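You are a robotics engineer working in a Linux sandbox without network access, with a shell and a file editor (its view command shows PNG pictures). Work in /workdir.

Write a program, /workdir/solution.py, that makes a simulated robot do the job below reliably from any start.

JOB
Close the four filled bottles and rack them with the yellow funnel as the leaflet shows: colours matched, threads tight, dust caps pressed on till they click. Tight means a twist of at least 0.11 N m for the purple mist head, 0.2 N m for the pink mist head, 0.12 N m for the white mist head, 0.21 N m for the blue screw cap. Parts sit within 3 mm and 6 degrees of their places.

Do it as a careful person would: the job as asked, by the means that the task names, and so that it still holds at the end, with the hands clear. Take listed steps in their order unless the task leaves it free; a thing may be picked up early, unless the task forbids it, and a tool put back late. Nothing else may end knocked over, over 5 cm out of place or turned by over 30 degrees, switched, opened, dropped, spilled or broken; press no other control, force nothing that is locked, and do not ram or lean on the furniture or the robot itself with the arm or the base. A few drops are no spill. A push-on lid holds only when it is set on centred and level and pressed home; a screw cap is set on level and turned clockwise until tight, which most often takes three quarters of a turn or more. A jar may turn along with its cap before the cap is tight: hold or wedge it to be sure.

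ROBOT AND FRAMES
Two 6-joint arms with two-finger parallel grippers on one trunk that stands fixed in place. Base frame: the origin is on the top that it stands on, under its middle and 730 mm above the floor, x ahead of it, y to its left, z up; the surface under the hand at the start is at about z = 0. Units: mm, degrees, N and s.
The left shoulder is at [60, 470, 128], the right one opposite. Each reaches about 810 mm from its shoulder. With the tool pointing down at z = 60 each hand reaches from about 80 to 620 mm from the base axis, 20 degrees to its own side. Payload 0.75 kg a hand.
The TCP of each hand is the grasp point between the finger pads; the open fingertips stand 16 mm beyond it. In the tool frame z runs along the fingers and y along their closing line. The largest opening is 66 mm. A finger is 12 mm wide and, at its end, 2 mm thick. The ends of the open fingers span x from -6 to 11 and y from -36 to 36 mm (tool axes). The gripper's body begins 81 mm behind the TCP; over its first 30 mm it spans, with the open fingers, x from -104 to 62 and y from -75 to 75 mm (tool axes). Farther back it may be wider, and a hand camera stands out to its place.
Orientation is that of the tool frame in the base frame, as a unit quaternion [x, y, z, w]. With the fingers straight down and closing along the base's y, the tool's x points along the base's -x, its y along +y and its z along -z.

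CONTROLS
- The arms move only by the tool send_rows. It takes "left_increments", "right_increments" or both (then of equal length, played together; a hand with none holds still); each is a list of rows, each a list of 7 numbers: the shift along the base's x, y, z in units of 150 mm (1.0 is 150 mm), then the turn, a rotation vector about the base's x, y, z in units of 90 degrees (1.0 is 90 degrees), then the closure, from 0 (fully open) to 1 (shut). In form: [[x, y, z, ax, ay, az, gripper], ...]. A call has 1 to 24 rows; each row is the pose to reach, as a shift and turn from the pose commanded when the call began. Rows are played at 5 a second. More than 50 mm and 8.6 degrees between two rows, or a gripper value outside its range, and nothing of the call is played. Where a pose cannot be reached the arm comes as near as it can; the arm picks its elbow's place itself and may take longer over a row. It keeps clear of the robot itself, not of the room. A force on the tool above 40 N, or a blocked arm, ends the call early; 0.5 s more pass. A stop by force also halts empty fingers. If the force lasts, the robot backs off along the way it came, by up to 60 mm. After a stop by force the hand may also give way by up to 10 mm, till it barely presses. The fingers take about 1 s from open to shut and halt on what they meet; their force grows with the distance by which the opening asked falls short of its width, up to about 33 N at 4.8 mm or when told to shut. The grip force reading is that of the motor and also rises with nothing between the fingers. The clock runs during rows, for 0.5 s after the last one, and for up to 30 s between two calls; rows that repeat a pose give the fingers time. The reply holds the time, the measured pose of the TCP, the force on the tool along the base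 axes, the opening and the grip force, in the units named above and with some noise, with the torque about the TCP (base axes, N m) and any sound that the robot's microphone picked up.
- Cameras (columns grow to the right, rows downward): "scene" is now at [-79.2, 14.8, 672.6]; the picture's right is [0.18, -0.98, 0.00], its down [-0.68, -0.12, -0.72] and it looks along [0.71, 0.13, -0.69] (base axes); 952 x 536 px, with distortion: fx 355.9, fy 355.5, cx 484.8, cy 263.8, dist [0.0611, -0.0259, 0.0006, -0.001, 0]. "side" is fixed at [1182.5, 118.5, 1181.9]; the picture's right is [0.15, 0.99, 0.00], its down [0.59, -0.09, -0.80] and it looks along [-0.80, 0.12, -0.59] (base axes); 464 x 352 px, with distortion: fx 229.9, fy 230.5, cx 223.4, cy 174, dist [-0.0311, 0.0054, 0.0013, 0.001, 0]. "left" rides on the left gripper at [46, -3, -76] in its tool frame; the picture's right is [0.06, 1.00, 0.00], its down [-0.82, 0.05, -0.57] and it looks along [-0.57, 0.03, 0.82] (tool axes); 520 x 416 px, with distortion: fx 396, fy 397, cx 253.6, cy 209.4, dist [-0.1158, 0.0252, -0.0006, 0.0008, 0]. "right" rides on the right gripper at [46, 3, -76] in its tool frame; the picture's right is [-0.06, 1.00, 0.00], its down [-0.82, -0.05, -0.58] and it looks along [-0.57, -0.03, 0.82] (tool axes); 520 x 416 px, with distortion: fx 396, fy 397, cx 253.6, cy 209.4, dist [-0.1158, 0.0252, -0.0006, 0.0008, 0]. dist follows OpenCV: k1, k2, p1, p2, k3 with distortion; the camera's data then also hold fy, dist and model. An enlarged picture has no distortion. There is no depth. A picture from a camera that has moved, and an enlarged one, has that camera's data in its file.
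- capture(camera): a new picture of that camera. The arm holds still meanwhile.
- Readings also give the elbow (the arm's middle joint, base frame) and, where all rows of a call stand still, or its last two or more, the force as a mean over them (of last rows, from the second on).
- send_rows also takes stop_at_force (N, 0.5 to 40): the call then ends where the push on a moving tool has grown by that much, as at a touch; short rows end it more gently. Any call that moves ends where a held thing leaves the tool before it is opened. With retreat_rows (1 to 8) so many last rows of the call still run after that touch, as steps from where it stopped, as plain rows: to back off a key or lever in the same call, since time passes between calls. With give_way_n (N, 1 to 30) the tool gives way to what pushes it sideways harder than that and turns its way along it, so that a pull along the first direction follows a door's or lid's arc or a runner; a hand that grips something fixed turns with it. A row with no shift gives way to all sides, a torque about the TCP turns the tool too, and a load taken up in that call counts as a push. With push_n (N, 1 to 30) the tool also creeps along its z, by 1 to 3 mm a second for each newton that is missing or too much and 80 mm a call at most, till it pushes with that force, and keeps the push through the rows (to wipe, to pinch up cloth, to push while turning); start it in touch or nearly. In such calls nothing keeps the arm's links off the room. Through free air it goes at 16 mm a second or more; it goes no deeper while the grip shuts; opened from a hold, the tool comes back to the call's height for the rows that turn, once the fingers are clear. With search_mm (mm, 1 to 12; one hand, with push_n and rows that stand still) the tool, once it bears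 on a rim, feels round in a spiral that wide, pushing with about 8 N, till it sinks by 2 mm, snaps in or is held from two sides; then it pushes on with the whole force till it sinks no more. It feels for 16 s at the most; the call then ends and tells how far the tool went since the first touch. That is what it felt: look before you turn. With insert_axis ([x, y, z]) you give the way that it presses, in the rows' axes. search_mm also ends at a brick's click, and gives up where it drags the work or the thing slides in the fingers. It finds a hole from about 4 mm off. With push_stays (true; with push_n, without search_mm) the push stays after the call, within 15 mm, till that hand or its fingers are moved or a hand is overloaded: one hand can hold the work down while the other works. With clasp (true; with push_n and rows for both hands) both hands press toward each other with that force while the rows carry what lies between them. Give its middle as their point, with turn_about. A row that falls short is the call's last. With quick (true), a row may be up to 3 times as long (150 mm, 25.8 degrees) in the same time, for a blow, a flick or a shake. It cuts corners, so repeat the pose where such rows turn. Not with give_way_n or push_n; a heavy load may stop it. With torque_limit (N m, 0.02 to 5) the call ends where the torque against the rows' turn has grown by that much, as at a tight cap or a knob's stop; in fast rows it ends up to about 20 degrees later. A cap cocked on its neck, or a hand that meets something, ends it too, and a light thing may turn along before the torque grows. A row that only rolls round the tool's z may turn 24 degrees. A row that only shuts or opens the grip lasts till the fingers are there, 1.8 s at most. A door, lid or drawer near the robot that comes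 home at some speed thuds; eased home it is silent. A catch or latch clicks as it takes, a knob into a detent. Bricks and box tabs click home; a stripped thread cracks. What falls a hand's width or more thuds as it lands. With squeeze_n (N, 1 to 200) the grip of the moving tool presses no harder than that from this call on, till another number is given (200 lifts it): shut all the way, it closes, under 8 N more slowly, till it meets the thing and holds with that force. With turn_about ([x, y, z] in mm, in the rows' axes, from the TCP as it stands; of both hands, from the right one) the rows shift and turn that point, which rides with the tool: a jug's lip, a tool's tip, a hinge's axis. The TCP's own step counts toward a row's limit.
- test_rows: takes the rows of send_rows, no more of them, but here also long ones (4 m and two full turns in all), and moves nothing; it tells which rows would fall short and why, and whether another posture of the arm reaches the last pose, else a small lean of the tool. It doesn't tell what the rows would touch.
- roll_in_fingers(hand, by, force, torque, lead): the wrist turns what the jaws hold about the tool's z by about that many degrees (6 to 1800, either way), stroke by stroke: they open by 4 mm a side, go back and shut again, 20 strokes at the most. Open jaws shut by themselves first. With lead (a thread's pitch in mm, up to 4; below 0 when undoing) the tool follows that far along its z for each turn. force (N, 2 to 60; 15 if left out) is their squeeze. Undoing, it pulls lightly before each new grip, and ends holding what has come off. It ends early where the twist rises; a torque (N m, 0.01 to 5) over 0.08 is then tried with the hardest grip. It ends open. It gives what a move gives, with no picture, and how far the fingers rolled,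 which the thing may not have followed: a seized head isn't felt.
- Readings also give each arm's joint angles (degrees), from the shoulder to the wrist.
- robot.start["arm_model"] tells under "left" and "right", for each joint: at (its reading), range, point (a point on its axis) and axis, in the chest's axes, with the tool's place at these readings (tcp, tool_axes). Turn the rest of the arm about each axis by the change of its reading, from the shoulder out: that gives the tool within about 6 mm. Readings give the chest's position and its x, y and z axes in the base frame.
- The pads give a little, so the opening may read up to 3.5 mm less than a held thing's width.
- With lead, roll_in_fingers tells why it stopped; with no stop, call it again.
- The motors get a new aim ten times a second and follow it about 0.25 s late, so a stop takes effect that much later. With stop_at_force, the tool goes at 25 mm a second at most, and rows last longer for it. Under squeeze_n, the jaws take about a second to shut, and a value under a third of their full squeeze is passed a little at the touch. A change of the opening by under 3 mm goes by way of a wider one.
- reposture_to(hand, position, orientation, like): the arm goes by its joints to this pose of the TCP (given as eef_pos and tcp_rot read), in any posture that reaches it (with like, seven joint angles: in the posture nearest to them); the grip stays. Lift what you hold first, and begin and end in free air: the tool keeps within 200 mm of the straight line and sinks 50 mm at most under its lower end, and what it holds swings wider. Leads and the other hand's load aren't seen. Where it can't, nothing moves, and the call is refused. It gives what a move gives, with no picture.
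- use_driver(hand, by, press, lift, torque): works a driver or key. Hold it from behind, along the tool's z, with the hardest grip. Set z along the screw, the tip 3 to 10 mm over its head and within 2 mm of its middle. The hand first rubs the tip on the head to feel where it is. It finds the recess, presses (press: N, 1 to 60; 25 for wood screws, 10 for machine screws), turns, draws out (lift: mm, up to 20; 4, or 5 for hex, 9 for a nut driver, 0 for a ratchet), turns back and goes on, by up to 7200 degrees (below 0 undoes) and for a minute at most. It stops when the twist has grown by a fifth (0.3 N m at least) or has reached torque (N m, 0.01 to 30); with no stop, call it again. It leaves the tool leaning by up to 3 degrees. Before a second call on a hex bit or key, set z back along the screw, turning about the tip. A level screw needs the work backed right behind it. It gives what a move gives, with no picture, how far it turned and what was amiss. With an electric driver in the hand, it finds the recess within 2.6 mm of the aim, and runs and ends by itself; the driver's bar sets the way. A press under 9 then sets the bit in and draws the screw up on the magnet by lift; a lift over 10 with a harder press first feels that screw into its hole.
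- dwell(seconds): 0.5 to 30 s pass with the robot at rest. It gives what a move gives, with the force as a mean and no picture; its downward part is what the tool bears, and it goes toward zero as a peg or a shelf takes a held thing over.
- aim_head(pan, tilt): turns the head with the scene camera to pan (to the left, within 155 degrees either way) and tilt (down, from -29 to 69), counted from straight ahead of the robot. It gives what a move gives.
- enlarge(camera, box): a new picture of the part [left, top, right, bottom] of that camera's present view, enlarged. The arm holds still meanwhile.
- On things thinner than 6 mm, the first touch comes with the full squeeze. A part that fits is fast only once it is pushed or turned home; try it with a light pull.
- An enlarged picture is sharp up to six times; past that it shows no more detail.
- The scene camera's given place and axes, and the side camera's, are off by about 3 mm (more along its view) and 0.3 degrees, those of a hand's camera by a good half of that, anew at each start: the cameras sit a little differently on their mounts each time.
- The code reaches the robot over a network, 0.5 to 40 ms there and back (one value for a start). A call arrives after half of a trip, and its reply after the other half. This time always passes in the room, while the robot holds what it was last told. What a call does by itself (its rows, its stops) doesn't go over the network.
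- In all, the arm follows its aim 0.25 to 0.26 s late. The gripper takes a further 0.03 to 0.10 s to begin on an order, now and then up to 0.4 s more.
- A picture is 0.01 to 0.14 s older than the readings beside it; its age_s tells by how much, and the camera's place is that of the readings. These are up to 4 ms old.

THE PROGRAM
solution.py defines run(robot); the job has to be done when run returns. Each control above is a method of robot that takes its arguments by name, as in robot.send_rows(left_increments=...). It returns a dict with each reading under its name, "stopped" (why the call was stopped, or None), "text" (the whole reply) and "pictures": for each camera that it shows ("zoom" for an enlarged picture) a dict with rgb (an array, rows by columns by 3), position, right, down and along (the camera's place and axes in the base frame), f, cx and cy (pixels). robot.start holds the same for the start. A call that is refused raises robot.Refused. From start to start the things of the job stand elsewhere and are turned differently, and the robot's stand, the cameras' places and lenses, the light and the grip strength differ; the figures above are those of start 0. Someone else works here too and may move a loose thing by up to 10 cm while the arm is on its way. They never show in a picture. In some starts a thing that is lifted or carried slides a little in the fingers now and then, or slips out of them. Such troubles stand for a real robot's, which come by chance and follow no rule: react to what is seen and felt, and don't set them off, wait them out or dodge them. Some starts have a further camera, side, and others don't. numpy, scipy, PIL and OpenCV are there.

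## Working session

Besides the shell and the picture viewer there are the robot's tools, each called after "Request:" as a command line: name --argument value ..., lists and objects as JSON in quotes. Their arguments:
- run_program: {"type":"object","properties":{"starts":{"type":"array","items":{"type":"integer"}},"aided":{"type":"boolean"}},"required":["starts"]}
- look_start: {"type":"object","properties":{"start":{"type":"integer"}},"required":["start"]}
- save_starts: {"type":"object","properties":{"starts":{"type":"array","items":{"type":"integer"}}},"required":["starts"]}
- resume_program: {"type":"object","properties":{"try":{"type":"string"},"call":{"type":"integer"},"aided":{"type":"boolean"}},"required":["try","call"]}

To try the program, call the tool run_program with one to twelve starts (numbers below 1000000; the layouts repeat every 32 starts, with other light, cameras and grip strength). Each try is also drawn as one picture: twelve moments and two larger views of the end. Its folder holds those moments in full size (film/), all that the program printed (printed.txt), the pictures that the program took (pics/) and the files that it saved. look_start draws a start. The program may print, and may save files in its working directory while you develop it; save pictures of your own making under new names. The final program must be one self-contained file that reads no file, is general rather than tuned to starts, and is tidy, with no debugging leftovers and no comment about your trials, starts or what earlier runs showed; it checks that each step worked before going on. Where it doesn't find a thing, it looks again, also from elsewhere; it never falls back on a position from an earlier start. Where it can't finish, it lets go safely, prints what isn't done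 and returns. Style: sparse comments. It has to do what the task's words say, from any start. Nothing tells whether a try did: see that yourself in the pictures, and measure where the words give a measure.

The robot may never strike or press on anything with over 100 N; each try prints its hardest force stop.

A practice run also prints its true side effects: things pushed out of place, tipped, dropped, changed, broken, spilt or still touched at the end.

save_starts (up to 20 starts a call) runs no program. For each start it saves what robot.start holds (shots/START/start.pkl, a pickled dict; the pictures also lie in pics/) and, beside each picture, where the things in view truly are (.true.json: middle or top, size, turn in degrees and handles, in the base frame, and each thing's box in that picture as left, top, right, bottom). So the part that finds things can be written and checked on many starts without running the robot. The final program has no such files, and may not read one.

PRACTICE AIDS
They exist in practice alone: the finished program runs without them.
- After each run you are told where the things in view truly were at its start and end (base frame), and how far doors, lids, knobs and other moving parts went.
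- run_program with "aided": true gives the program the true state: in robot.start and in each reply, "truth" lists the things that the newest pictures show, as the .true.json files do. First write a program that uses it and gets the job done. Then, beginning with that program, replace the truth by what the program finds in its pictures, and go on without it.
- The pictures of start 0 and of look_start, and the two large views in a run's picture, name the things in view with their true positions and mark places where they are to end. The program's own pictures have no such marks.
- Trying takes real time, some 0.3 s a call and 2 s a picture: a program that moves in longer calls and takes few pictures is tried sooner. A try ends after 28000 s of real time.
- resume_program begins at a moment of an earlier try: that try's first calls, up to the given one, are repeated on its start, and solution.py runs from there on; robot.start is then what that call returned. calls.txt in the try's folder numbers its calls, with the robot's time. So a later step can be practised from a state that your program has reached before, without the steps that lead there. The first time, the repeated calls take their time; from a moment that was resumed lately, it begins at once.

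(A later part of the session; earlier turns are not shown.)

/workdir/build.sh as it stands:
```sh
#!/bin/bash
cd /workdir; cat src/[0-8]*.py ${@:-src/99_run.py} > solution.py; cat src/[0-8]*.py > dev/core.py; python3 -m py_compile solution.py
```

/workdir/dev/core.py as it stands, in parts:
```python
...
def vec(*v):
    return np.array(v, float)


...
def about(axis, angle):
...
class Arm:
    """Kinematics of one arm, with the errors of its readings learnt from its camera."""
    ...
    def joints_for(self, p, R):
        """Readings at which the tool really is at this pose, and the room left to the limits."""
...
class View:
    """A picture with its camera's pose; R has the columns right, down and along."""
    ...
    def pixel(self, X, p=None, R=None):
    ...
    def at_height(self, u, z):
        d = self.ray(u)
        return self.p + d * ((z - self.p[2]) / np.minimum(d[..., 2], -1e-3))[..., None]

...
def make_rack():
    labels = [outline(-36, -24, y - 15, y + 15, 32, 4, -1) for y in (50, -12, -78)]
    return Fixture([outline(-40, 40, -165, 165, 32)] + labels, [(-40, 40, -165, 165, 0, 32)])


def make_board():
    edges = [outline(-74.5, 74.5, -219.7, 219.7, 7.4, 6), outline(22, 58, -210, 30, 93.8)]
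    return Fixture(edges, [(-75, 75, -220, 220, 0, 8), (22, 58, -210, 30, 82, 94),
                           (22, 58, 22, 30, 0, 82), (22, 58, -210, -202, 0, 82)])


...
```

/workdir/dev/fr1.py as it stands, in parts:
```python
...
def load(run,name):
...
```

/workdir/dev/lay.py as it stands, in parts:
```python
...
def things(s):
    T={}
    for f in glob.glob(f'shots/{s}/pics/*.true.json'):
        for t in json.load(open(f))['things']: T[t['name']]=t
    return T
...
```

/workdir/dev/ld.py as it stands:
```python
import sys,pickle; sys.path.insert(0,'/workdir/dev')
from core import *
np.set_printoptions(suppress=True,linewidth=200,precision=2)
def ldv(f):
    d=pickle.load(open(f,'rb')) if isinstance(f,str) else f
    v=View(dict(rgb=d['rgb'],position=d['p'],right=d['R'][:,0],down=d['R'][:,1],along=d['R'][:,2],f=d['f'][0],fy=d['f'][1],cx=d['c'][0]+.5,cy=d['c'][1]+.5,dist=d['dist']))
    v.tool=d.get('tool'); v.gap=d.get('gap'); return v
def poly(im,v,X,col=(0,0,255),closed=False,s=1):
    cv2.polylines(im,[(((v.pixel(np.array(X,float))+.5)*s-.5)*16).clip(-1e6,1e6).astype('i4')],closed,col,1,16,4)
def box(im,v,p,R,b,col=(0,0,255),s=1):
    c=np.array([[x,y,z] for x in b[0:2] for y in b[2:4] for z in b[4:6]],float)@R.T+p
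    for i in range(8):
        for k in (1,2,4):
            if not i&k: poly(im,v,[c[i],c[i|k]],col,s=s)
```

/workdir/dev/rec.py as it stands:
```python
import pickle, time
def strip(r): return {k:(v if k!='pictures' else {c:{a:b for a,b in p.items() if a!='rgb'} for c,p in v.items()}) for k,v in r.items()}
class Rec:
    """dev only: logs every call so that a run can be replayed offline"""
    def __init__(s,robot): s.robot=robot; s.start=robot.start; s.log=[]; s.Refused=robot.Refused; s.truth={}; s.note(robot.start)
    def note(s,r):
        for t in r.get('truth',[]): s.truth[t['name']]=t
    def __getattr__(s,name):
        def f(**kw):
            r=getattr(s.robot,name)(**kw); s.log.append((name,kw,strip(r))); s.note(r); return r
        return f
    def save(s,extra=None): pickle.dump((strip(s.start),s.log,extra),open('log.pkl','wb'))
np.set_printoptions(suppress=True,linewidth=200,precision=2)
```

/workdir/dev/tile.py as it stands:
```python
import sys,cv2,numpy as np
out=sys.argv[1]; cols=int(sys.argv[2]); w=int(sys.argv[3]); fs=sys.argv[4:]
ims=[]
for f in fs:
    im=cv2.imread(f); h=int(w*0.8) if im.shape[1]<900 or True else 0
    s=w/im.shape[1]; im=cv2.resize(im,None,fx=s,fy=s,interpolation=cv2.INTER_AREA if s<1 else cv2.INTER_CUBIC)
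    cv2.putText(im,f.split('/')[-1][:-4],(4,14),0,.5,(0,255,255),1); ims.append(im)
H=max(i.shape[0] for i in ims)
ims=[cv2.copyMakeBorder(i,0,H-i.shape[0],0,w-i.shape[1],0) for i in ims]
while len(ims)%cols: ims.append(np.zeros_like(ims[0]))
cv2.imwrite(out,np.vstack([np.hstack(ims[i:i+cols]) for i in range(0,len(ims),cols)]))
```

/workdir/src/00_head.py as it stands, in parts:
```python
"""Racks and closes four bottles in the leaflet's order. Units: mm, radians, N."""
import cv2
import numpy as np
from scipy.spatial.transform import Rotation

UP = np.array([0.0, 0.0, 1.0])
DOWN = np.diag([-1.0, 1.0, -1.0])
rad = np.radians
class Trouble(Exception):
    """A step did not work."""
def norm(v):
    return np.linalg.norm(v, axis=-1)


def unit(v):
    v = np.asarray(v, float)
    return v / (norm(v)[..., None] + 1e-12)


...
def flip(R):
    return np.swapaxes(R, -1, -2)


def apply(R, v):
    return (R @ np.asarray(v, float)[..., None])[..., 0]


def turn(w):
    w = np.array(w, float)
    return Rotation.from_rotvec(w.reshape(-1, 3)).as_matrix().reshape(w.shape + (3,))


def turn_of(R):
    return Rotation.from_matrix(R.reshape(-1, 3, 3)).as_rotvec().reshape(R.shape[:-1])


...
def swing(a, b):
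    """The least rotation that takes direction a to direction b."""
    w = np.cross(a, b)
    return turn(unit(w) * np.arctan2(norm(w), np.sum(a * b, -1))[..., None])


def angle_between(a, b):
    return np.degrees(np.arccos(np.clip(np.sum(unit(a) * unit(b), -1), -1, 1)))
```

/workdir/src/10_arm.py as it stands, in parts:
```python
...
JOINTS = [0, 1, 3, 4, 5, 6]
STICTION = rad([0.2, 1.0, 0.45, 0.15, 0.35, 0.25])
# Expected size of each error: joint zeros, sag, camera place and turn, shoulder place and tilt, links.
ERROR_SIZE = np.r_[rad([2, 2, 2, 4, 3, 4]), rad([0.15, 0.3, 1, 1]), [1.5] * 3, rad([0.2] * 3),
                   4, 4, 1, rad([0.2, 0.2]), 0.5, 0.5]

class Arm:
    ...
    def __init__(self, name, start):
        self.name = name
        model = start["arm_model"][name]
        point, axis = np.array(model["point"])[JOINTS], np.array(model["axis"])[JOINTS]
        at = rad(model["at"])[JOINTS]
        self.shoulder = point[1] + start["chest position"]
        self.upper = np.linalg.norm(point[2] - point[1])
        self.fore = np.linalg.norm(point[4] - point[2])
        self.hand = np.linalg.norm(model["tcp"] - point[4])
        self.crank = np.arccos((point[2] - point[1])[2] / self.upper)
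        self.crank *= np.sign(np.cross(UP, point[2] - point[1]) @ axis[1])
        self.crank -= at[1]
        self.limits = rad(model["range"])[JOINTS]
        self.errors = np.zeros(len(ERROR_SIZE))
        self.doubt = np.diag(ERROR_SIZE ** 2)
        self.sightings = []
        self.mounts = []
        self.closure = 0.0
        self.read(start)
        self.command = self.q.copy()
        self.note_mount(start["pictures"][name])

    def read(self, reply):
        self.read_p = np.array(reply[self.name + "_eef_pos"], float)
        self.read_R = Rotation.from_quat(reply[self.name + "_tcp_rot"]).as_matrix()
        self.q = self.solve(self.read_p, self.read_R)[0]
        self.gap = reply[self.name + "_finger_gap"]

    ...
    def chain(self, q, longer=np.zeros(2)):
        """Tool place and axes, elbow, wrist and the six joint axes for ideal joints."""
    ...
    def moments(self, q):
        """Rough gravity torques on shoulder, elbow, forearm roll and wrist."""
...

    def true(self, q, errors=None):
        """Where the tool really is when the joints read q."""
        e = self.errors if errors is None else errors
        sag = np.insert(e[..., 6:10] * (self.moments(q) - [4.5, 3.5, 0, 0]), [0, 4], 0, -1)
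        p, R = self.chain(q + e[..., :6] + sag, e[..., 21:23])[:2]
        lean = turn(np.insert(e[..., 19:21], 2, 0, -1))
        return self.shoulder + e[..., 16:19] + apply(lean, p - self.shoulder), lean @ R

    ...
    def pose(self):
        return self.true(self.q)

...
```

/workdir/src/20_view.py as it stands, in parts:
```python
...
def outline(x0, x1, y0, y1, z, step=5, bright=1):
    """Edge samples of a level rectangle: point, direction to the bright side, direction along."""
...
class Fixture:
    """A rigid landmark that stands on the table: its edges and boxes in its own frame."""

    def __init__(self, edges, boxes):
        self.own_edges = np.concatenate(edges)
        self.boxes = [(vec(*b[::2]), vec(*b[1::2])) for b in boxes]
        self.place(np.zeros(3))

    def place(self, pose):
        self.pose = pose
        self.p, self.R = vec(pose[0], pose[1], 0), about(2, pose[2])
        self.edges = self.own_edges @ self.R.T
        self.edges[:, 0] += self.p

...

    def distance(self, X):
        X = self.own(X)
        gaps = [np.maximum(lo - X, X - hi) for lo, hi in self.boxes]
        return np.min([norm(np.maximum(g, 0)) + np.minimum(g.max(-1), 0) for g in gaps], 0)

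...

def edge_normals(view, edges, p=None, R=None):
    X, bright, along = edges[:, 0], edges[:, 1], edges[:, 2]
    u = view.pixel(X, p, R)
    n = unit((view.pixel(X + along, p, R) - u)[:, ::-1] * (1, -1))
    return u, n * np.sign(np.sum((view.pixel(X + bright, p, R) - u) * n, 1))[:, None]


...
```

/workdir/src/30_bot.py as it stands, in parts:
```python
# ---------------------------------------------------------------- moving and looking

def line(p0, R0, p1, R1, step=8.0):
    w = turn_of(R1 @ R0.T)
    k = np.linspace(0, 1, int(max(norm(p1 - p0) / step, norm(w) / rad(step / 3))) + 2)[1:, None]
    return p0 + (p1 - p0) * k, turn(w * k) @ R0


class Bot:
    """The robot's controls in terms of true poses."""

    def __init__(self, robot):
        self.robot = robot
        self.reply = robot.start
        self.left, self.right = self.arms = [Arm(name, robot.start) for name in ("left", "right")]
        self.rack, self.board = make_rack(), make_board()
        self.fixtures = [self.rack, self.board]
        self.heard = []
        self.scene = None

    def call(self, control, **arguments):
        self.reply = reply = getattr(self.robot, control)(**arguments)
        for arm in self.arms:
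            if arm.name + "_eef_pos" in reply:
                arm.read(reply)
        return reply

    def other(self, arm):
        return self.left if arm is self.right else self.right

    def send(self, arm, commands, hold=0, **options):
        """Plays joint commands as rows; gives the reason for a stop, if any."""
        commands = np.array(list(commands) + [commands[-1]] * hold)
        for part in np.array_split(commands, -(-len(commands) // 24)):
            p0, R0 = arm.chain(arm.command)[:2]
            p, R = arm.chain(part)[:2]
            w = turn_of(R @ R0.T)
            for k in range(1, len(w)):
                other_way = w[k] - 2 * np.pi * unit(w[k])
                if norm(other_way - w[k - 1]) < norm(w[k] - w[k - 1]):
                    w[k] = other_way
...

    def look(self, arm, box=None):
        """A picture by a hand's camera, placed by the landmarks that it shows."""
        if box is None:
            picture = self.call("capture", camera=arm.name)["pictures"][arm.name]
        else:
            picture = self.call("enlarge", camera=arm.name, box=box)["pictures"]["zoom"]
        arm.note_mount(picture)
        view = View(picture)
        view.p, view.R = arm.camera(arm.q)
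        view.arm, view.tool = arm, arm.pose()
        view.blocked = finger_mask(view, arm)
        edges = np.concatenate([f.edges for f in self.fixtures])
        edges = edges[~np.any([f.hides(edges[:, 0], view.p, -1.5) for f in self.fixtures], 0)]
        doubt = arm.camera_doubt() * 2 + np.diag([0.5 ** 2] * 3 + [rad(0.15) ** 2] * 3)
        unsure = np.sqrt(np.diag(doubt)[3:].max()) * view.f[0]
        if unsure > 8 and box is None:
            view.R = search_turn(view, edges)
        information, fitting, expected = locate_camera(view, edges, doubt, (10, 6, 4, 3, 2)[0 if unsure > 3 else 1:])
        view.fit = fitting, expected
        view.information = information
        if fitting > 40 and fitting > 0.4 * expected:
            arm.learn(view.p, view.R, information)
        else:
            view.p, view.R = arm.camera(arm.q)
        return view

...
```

View /tmp/t.png

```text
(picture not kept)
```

```bash
cd /workdir && python3 dev/tile.py /tmp/s2.png 2 952 runs/009_start29/pics/005_scene.png /tmp/s.png shots/3/pics/000_side.png shots/14/pics/000_scene.png; ls runs/009_start29/pics | head
```

```text
000_left.json
000_left.png
000_right.json
000_right.png
000_scene.json
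000_scene.png
000_side.json
000_side.png
006_scene.json
006_scene.png[ WARN:0@0.019] global loadsave.cpp:275 findDecoder imread_('runs/009_start29/pics/005_scene.png'): can't open/read file: check file path/integrity
Traceback (most recent call last):
  File "/workdir/dev/tile.py", line 5, in <module>
    im=cv2.imread(f); h=int(w*0.8) if im.shape[1]<900 or True else 0
                                      ^^^^^^^^
AttributeError: 'NoneType' object has no attribute 'shape'
```

View /tmp/s2.png

```text
The path /tmp/s2.png does not exist. Please provide a valid path.
```

```bash
cd /workdir && python3 dev/tile.py /tmp/s2.png 2 952 runs/009_start29/pics/006_scene.png /tmp/s.png shots/3/pics/000_scene.png shots/14/pics/000_scene.png
```

```text
(no output)
```

View /tmp/s2.png

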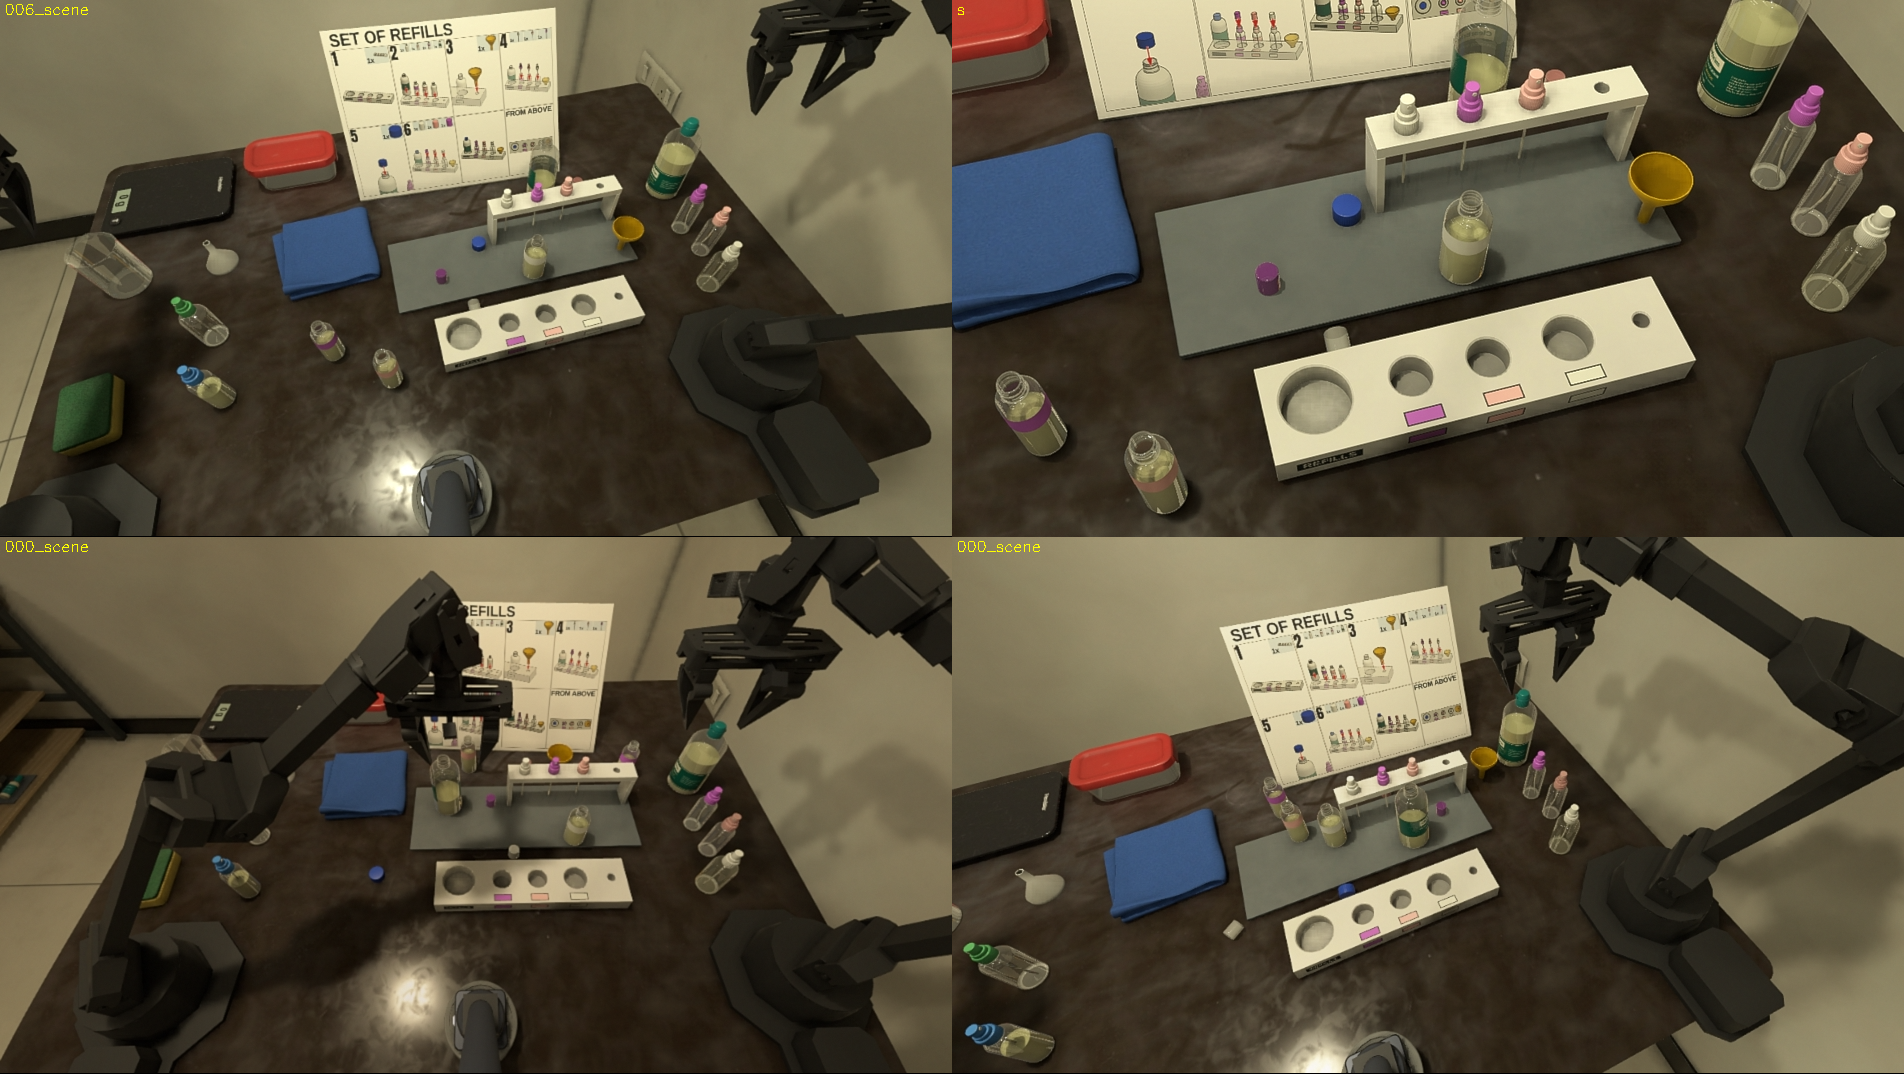

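```bash
cd /workdir && cat > /tmp/a.py <<'EOF'
from ld import *
import json
from scipy.optimize import least_squares
def pic(f):
    d=json.load(open(f+'.json')); d['rgb']=cv2.imread(f+'.png')[:,:,::-1]; return View(d)
for f,U in (('runs/009_start29/pics/006_scene',[(361,200),(559,170),(555,9),(319,31)]),('shots/14/pics/000_scene',[(333,251),(520,197),(496,50),(268,91)])):
    v=pic(f)
    def C(x):
        R=about(2,x[2])@about(1,x[3]); return vec(x[0],x[1],1)+np.array([(0,210,0),(0,-210,0),(0,-210,x[4]),(0,210,x[4])])@R.T
    r=least_squares(lambda x:(v.pixel(C(x))-U).ravel(),[550,-150,0,.3,297]); print(r.x[[0,1,4]],np.degrees(r.x[2:4]),r.fun.std(),C(r.x))
v=pic('runs/009_start29/pics/006_scene'); print(v.p)
print(v.at_height(np.array([(645,85),(930,435),(780,230),(110,172),(10,500),(450,500),(490,500),(670,350),(762,400)],float),0))
print(v.at_height(np.array([(450,470),(450,490)],float),30))
EOF
./py /tmp/a.py
```

```text
[ 560.82 -144.92  299.46] [-3.12 29.14] 0.5860853006465824 [[ 572.24   64.77    1.  ]
 [ 549.4  -354.61    1.  ]
 [ 695.01 -362.54  262.55]
 [ 717.86   56.84  262.55]]
[ 542.37 -178.24  300.97] [-0.47 28.84] 1.3127796038597712 [[ 544.11   31.75    1.  ]
 [ 540.63 -388.23    1.  ]
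 [ 685.82 -389.44  264.64]
 [ 689.3    30.55  264.64]]
[-90.3 -18.6 657.7]
[[ 784.14 -674.08    0.  ]
 [ -91.58 -667.92    0.  ]
 [ 284.89 -702.71    0.  ]
 [ 781.3   555.04    0.  ]
 [ 151.16  554.1     0.  ]
 [  -1.9     4.44    0.  ]
 [ -15.63  -46.5     0.  ]
 [ 114.46 -381.3     0.  ]
 [   9.45 -472.      0.  ]]
[[27.32 -3.75 30.  ]
 [ 4.87  1.07 30.  ]]
```

```bash
cd /workdir
python3 - <<'EOF'
import re
s=open('src/10_arm.py').read()
s=s.replace("STICTION = rad([0.2, 1.0, 0.45, 0.15, 0.35, 0.25])\n","")
s=s.replace('''    def true(self, q, errors=None):''','''    def give(self, q):
        """How far each joint sticks behind its command, and how far it droops."""
        load = np.insert(self.moments(q), [0, 4], 0, -1)
        return (rad(vec(0.17, 0.46, 0.38, 0.12, 0.2, 0.18) + vec(0, 0.085, 0, 0.1, 0, 0) * np.abs(load)),
                rad(vec(0, 0.155, 0.08, 0.45, 0.1, 0) * load))

    def true(self, q, errors=None):''')
s=s.replace("        self.command = self.q.copy()\n","        self.command = self.q - self.give(self.q)[1]\n        self.held = None\n")
s=s.replace("ERROR_SIZE = np.r_[rad([2, 2, 2, 4, 3, 4]), rad([0.15, 0.3, 1, 1]), [1.5] * 3, rad([0.2] * 3),\n                   4, 4, 1,","ERROR_SIZE = np.r_[rad([2, 2, 2, 4, 3, 4]), rad([0.15, 0.3, 1, 1]), [1.5] * 3, rad([0.2] * 3),\n                   8, 8, 1,")
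open('src/10_arm.py','w').write(s)
EOF
cat > src/25_parts.py <<'EOF'
# ---------------------------------------------------------------- the parts and the room they take

def frame(axis):
    return swing(UP, axis)


class Shape:
    """A solid of revolution: its outline (radius, height), and cylinders (radius, from, to) that enclose it."""

    def __init__(self, profile, stack):
        self.profile = vec(*profile)
        self.stack = stack
        self.radius, self.height = self.profile.max(0)
        around = about(2, np.arange(12) * np.pi / 6)[:, :, 0]
        self.skin = np.concatenate([around * r + UP * z for r, z0, z1 in stack
                                    for z in np.linspace(z0, z1, int((z1 - z0) / 18) + 2)])


def bottle(radius, shoulder, neck, collar, height):
    rise = collar - shoulder
    profile = [(radius - 2, 0), (radius, 2), (radius, shoulder), (radius * 0.75 + neck * 0.25, shoulder + rise * 0.6),
               (neck + 1.3, collar), (neck, collar + 2), (neck, height)]
    return Shape(profile, [(radius, 0, collar - 3), (neck + 1, collar - 3, height)])


SLIM = bottle(16, 70, 8.5, 78.5, 92)
STOUT = bottle(19, 71, 8.5, 80.5, 94)
REFILL = bottle(27, 108, 10.8, 126, 140)
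FUNNEL = Shape([(4.7, 0), (5.5, 24), (26, 54), (26, 60)], [(5.5, 0, 26), (15, 26, 40), (26, 40, 60)])
HEAD = Shape([(1.4, 0), (1.4, 72), (10.5, 72), (10.5, 85), (8.2, 86), (8.2, 92), (5.6, 92.5), (5.6, 105)],
             [(1.5, 0, 72), (10.5, 72, 86), (8.3, 86, 105)])
DUST_CAP = Shape([(9.5, 0), (9.2, 22)], [(9.5, 0, 22)])
SCREW_CAP = Shape([(13, 0), (13, 15)], [(13, 0, 15)])


class Part:
    """A loose thing; p is the middle of its foot, and its axis points to its top."""

    def __init__(self, name, shape, p=None, axis=UP):
        self.name, self.shape, self.p, self.axis = name, shape, p, axis

    def at(self, height):
        return self.p + self.axis * height

    def distance(self, X):
        X = X - self.p
        along = X @ self.axis
        out = np.sqrt(np.maximum(np.sum(X * X, -1) - along ** 2, 0))
        gaps = [(out - r, np.maximum(z0 - along, along - z1)) for r, z0, z1 in self.shape.stack]
        return np.min([np.hypot(np.maximum(a, 0), np.maximum(b, 0)) + np.minimum(np.maximum(a, b), 0)
                       for a, b in gaps], 0)

    def bounds(self):
        ends = np.array([self.p, self.at(self.shape.height)])
        return ends.min(0) - self.shape.radius, ends.max(0) + self.shape.radius


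def post(x, y, radius, height):
    return Part("post", Shape([(radius, 0), (radius, height)], [(radius, 0, height)]), vec(x, y, 0))


# Cross-sections of a finger along the tool's z: from x, to x, thickness.
FINGER = vec((16, -6, 6, 2.5), (0, -11, 10, 7), (-20, -18, 14, 14), (-45, -27, 20, 24), (-62, -27, 20, 27),
             (-80, -18, 18, 30))
# Balls that cover the gripper's body and cameras: x, y, z, radius.
PALM = vec(*[(x, y, -89, 13) for x in (-13, 10) for y in np.linspace(-63, 63, 9)], (-83, 0, -114, 30),
           (-48, 0, -125, 22), (48, 0, -82, 16), (0, 0, -125, 36), (0, 0, -160, 36), (0, 0, -200, 38))


def finger_points(gap):
    out = []
    for z in -78, -62, -45, -32, -20, -10, -1, 8, 16:
        x0, x1, thick = (np.interp(-z, -FINGER[:, 0], FINGER[:, k]) for k in (1, 2, 3))
        out += [(x, side * (gap / 2 + y), z) for x in (x0, (x0 + x1) / 2, x1) for y in (0, thick) for side in (-1, 1)]
    return vec(*out)


def arm_balls(arm, q, gap):
    """Centres and radii of balls that cover an arm, fingers first."""
    own = np.vstack([finger_points(gap), PALM[:, :3]])
    p, R = arm.true(q)
    wrist = p - R[..., 2] * arm.hand
    elbow = arm.chain(q + arm.errors[:6])[2]
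    k = np.linspace(0.14, 1, 7)[:, None]
    links = [wrist[..., None, :] + (elbow - wrist)[..., None, :] * k,
             elbow[..., None, :] + (arm.shoulder - elbow)[..., None, :] * k[:4]]
    radii = np.r_[np.zeros(len(own) - len(PALM)), PALM[:, 3], 34, 32, 32, 32, 36, 42, 46, [42] * 4]
    return np.concatenate([p[..., None, :] + own @ flip(R)] + links, -2), radii


class Balls:
    def __init__(self, centres, radii):
        self.centres, self.radii = centres, radii
        self.tree = cKDTree(centres)

    def bounds(self):
        return self.centres.min(0) - 45, self.centres.max(0) + 45

    def distance(self, X):
        gaps, nearest = self.tree.query(X, 6, distance_upper_bound=140)
        return (gaps - np.r_[self.radii, 0][nearest]).min(-1)


def clearance(X, radii, obstacles, most=30.0, table=True):
    """Least distance, up to 'most', from each set of balls to the obstacles and the table."""
    flat = X.reshape(-1, 3)
    radii = np.broadcast_to(radii, X.shape[:-1]).reshape(-1)
    gap = np.minimum(flat[:, 2] - radii, most) if table else np.full(len(flat), most)
    x, y, z = np.ascontiguousarray(flat.T)
    reach = radii + most
    for obstacle in obstacles:
        lo, hi = obstacle.bounds()
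        near = np.flatnonzero((z - reach < hi[2]) & (y - reach < hi[1]) & (y + reach > lo[1]))
        near = near[(x[near] - reach[near] < hi[0]) & (x[near] + reach[near] > lo[0])]
        if len(near):
            gap[near] = np.minimum(gap[near], obstacle.distance(flat[near]) - radii[near])
    return gap.reshape(X.shape[:-1]).min(-1)


EOF
sed -i 's/^from scipy.spatial.transform import Rotation/from scipy.spatial import cKDTree\nfrom scipy.spatial.transform import Rotation/' src/00_head.py
python3 - <<'EOF'
s=open('/workdir/src/20_view.py').read()
s=s.replace('''    def __init__(self, edges, boxes):
        self.own_edges = np.concatenate(edges)
''','''    def __init__(self, edges, boxes, lean=0.0):
        self.own_edges = np.concatenate(edges)
        self.lean = about(1, lean)
''')
s=s.replace("self.p, self.R = vec(pose[0], pose[1], 0), about(2, pose[2])","self.p, self.R = vec(pose[0], pose[1], 0), about(2, pose[2]) @ self.lean")
s=s.replace('''    def distance(self, X):
        X = self.own(X)''','''    def bounds(self):
        corners = vec(*[c for box in self.boxes for c in itertools.product(*zip(*box))]) @ self.R.T + self.p
        return corners.min(0), corners.max(0)

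    def distance(self, X):
        X = self.own(X)''')
s=s.replace('''def edge_normals(''','''def make_leaflet():
    return Fixture([outline(0, 300, -210, 210, 0, 12)], [(0, 300, -210, 210, -12, 0)], rad(-61))


def edge_normals(''')
open('/workdir/src/20_view.py','w').write(s)
s=open('/workdir/src/00_head.py').read()
s=s.replace("import cv2\n","import itertools\n\nimport cv2\n")
open('/workdir/src/00_head.py','w').write(s)
EOF
```

```text
(no output)
```

```bash
cd /workdir && python3 - <<'EOF'
s=open('src/30_bot.py').read()
look=s[s.index("    def look(self, arm, box=None):"):]
head='''# ---------------------------------------------------------------- moving

LEVERS = vec(450, 450, 330, 200, 200, 70)


def line(p0, R0, p1, R1, step=8.0):
    w = turn_of(R1 @ R0.T)
    k = np.linspace(0, 1, int(max(norm(p1 - p0) / step, norm(w) / rad(step / 3))) + 2)[1:, None]
    return p0 + (p1 - p0) * k, turn(w * k) @ R0


def joint_line(a, b, step=15.0):
    return a + (b - a) * np.linspace(0, 1, int(norm((b - a) * LEVERS) / step) + 2)[1:, None]


class Mover:
    """The robot's controls in terms of true poses, and paths that keep clear of what is known."""

    def __init__(self, robot):
        self.robot = robot
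        self.reply = robot.start
        self.left, self.right = self.arms = [Arm(name, robot.start) for name in ("left", "right")]
        self.rack, self.board, self.leaflet = make_rack(), make_board(), make_leaflet()
        self.fixtures = [self.rack, self.board]
        self.furniture = [post(0, 0, 55, 700)] + [post(*arm.shoulder[:2], r, h) for arm in self.arms
                                                  for r, h in ((110, 45), (62, 150))]
        self.parts = {}
        self.heard = []
        self.random = np.random.default_rng(0)

    def call(self, control, **arguments):
        self.reply = reply = getattr(self.robot, control)(**arguments)
        for arm in self.arms:
            if arm.name + "_eef_pos" in reply:
                arm.read(reply)
        return reply

    def other(self, arm):
        return self.left if arm is self.right else self.right

    def send(self, arm, commands, **options):
        """Plays joint commands as rows; gives the reason for a stop, if any."""
        for part in np.array_split(np.array(commands), -(-len(commands) // 24)):
            p0, R0 = arm.chain(arm.command)[:2]
            p, R = arm.chain(part)[:2]
            w = turn_of(R @ R0.T)
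            for k in range(1, len(w)):
                other_way = w[k] - 2 * np.pi * unit(w[k])
                if norm(other_way - w[k - 1]) < norm(w[k] - w[k - 1]):
                    w[k] = other_way
            rows = np.c_[(p - p0) / 150, w / (np.pi / 2), np.full(len(p), arm.closure)]
            stopped = self.call("send_rows", **{arm.name + "_increments": rows.tolist()}, **options)["stopped"]
            arm.command = part[-1]
            if stopped:
                arm.command = arm.q - arm.give(arm.q)[1]
                return stopped
        return None

    def follow(self, arm, path, speed=200.0, rest=True, free=True, **options):
        """Moves along joint readings, leading each joint by its friction; at rest the lead is taken back."""
        path = np.vstack([arm.q, path])
        stick, droop = arm.give(path)
        lead, run = [np.clip((arm.command + droop[0] - arm.q) / stick[0], -0.99, 0.99)], np.zeros(6)
        for change in np.diff(path, axis=0):
            run = np.where(run * change < 0, change, run + change)
            lead.append(np.where(np.abs(run) * LEVERS > 0.3, np.sign(run), lead[-1]))
        commands = path + lead * stick - droop
        commands[0] = arm.command
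        p, R = arm.chain(commands)[:2]
        cost = np.maximum(norm(np.diff(p, axis=0)) / min(speed / 5, 45),
                          norm(turn_of(R[1:] @ flip(R[:-1]))) / rad(min(2 + speed / 25, 8)))
        along = np.r_[0, np.cumsum(cost + 1e-6)]
        count = int(np.ceil(along[-1]))
        marks = np.linspace(0, 1, count + 1)[1:] if count < 3 else np.arange(0.5, count + 1).clip(0, count) / count
        rows = list(np.array([np.interp(marks * along[-1], along, c) for c in commands.T]).T)
        if rest:
            rows += [rows[-1], rows[-1] - lead[-1] * stick[-1]]
        stopped = self.send(arm, rows, **options)
        if free and not stopped:
            arm.command = arm.command + np.where(np.abs(lead[-1]) == 1, arm.q - path[-1], 0)
        return stopped

    def straight(self, arm, p, R, speed=120.0, **options):
        path, room = arm.joints_for(*line(*arm.pose(), p, R))
        if room[-1] < 0 or np.abs(np.diff(np.vstack([arm.q, path]), axis=0)).max() > rad(25):
            raise Trouble("the %s hand cannot move straight there" % arm.name)
        return self.follow(arm, path, speed, **options)

    def settle(self, arm, p, R, within=0.8, tries=4, beyond=np.zeros(3)):
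        """Corrects the pose with the fewest joints, till the tool's point 'beyond' is within the tolerance."""
        for _ in range(tries):
            now_p, now_R = arm.pose()
            miss = np.r_[p - now_p + (R - now_R) @ beyond, turn_of(R @ now_R.T) * 50]
            if norm(miss[:3]) < within and norm(miss[3:]) < 1:
                break
            near_p, near_R = arm.true(arm.q + np.diag(1 / LEVERS))
            J = np.c_[near_p - now_p + (near_R - now_R) @ beyond, turn_of(near_R @ now_R.T) * 50].T
            used = vec(*itertools.product((0, 1), repeat=6))[1:]
            steps = apply(np.linalg.pinv(J * used[:, None], 1e-3), miss)
            cost = norm(steps @ J.T - miss) ** 2 + used @ vec(0.15, 0.3, 0.2, 0.1, 0.1, 0.02) + 0.01 * norm(steps) ** 2
            self.follow(arm, [arm.q + steps[cost.argmin()] / LEVERS])

    def fingers(self, arm, gap, **options):
        arm.closure = float(np.clip(1 - gap / 66, 0, 1))
        self.send(arm, [arm.command], **options)

    def obstacles(self, arm, skip=()):
        other = self.other(arm)
        loose = [part for part in self.parts.values() if part.p is not None and part is not arm.held]
        known = self.fixtures + [self.leaflet] + self.furniture + loose
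        return [k for k in known if k not in skip] + [Balls(*arm_balls(other, other.q, other.gap))]

    def hand_room(self, arm, q, gap, obstacles):
        X, radii = arm_balls(arm, q, gap)
        forearm = X[..., -11:-7, :]
        own = (norm(X[..., -17, None, :] - forearm).min(-1) - 52) * 3
        return np.minimum(np.minimum(clearance(X, radii, obstacles), own), X[..., 1].min(-1) + 640)

    def load_room(self, arm, q, obstacles):
        p, R = arm.true(q)
        skin = arm.held.shape.skin @ frame(arm.grip[1]).T + arm.grip[0]
        return clearance(p[..., None, :] + skin @ flip(R), 0, obstacles)

    def route(self, arm, goal):
        """A clear way through joint space, on which a held bottle stays upright."""
        obstacles = self.obstacles(arm)
        gap = max(arm.gap, 66 * (1 - arm.closure))
        ends = np.array([arm.q, goal])
        end_p, end_R = arm.true(ends)

        def room(q):
            free = self.hand_room(arm, q, gap, obstacles)
            if arm.held is None:
                return free
            tilt, allowed = (angle_between(apply(R, arm.grip[1]), UP) for R in (arm.true(q)[1], end_R))
            spills = (arm.held.shape.height > 50) & (tilt > max(15, allowed.max() + 2))
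            return np.where(spills, -9, np.minimum(free, self.load_room(arm, q, obstacles)))

        end_room = room(ends)
        for want, count in (22, 300), (14, 700), (7, 1500):
            nodes = self.waypoints(arm, ends, count)
            nodes = np.vstack([ends, nodes[room(nodes) > want][:count // 4]])
            cost = norm((nodes[:, None] - nodes) * LEVERS) + 80
            clear = np.eye(len(nodes), dtype=bool)
            for _ in range(count // 2):
                length, after = dijkstra(cost, indices=1, return_predecessors=True)
                if length[0] > 1e5:
                    break
                way = [0]
                while way[-1] != 1:
                    way.append(after[way[-1]])
                for a, b in zip(way, way[1:]):
                    if not clear[a, b]:
                        q = joint_line(nodes[a], nodes[b], want + 4)
                        needed = end_room - 1 + 0.15 * norm(arm.true(q)[0][:, None] - end_p)
                        clear[a, b] = (room(q) >= np.minimum(needed.min(1), want)).all()
                        if not clear[a, b]:
                            cost[a, b] = cost[b, a] = 1e6
                            break
                else:
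                    return nodes[way]
        raise Trouble("no clear way for the %s hand" % arm.name)

    def waypoints(self, arm, ends, count):
        k = self.random.uniform(-0.2, 1.2, (count, 1)).clip(0, 1)
        p, R = arm.true(ends[0] + (ends[1] - ends[0]) * k)
        spread = self.random.uniform(0.1, 1, (count, 1))
        p = p + self.random.normal((0, 0, 70), (90, 90, 60), (count, 3)) * spread
        if arm.held is not None and arm.held.shape.height > 50:
            R = swing(apply(R, arm.grip[1]), UP) @ R
        R = turn(self.random.normal(0, (0.15, 0.15, 0.5), (count, 3)) * spread) @ R
        q, room = arm.joints_for(p, R)
        return q[room > 0]

    def travel(self, arm, goal, rest=True):
        way = self.route(arm, goal)
        for k in range(1, len(way)):
            stopped = self.follow(arm, joint_line(arm.q, way[k]), 220, rest and k == len(way) - 1)
            if stopped:
                raise Trouble("the %s hand was stopped on its way: %s" % (arm.name, stopped))

    def park(self, arm):
        side = np.sign(arm.shoulder[1])
        p = arm.shoulder + vec(220, side * 30, 190)
        if norm(arm.pose()[0] - p) > 40:
            self.travel(arm, arm.joints_for(p, DOWN)[0], rest=False)


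class Looker(Mover):
'''
open('src/30_bot.py','w').write(head.replace('\n\nclass Looker(Mover):\n','\n\n'))
open('src/40_look.py','w').write('# ---------------------------------------------------------------- looking\n\nclass Looker(Mover):\n'+look)
s=open('src/00_head.py').read()
s=s.replace("from scipy.spatial import cKDTree","from scipy.sparse.csgraph import dijkstra\nfrom scipy.spatial import cKDTree")
open('src/00_head.py','w').write(s)
EOF
cat src/40_look.py | head -5; ./build.sh dev/rec.py
```

```text
# ---------------------------------------------------------------- looking

class Looker(Mover):
    def look(self, arm, box=None):
        """A picture by a hand's camera, placed by the landmarks that it shows."""
```

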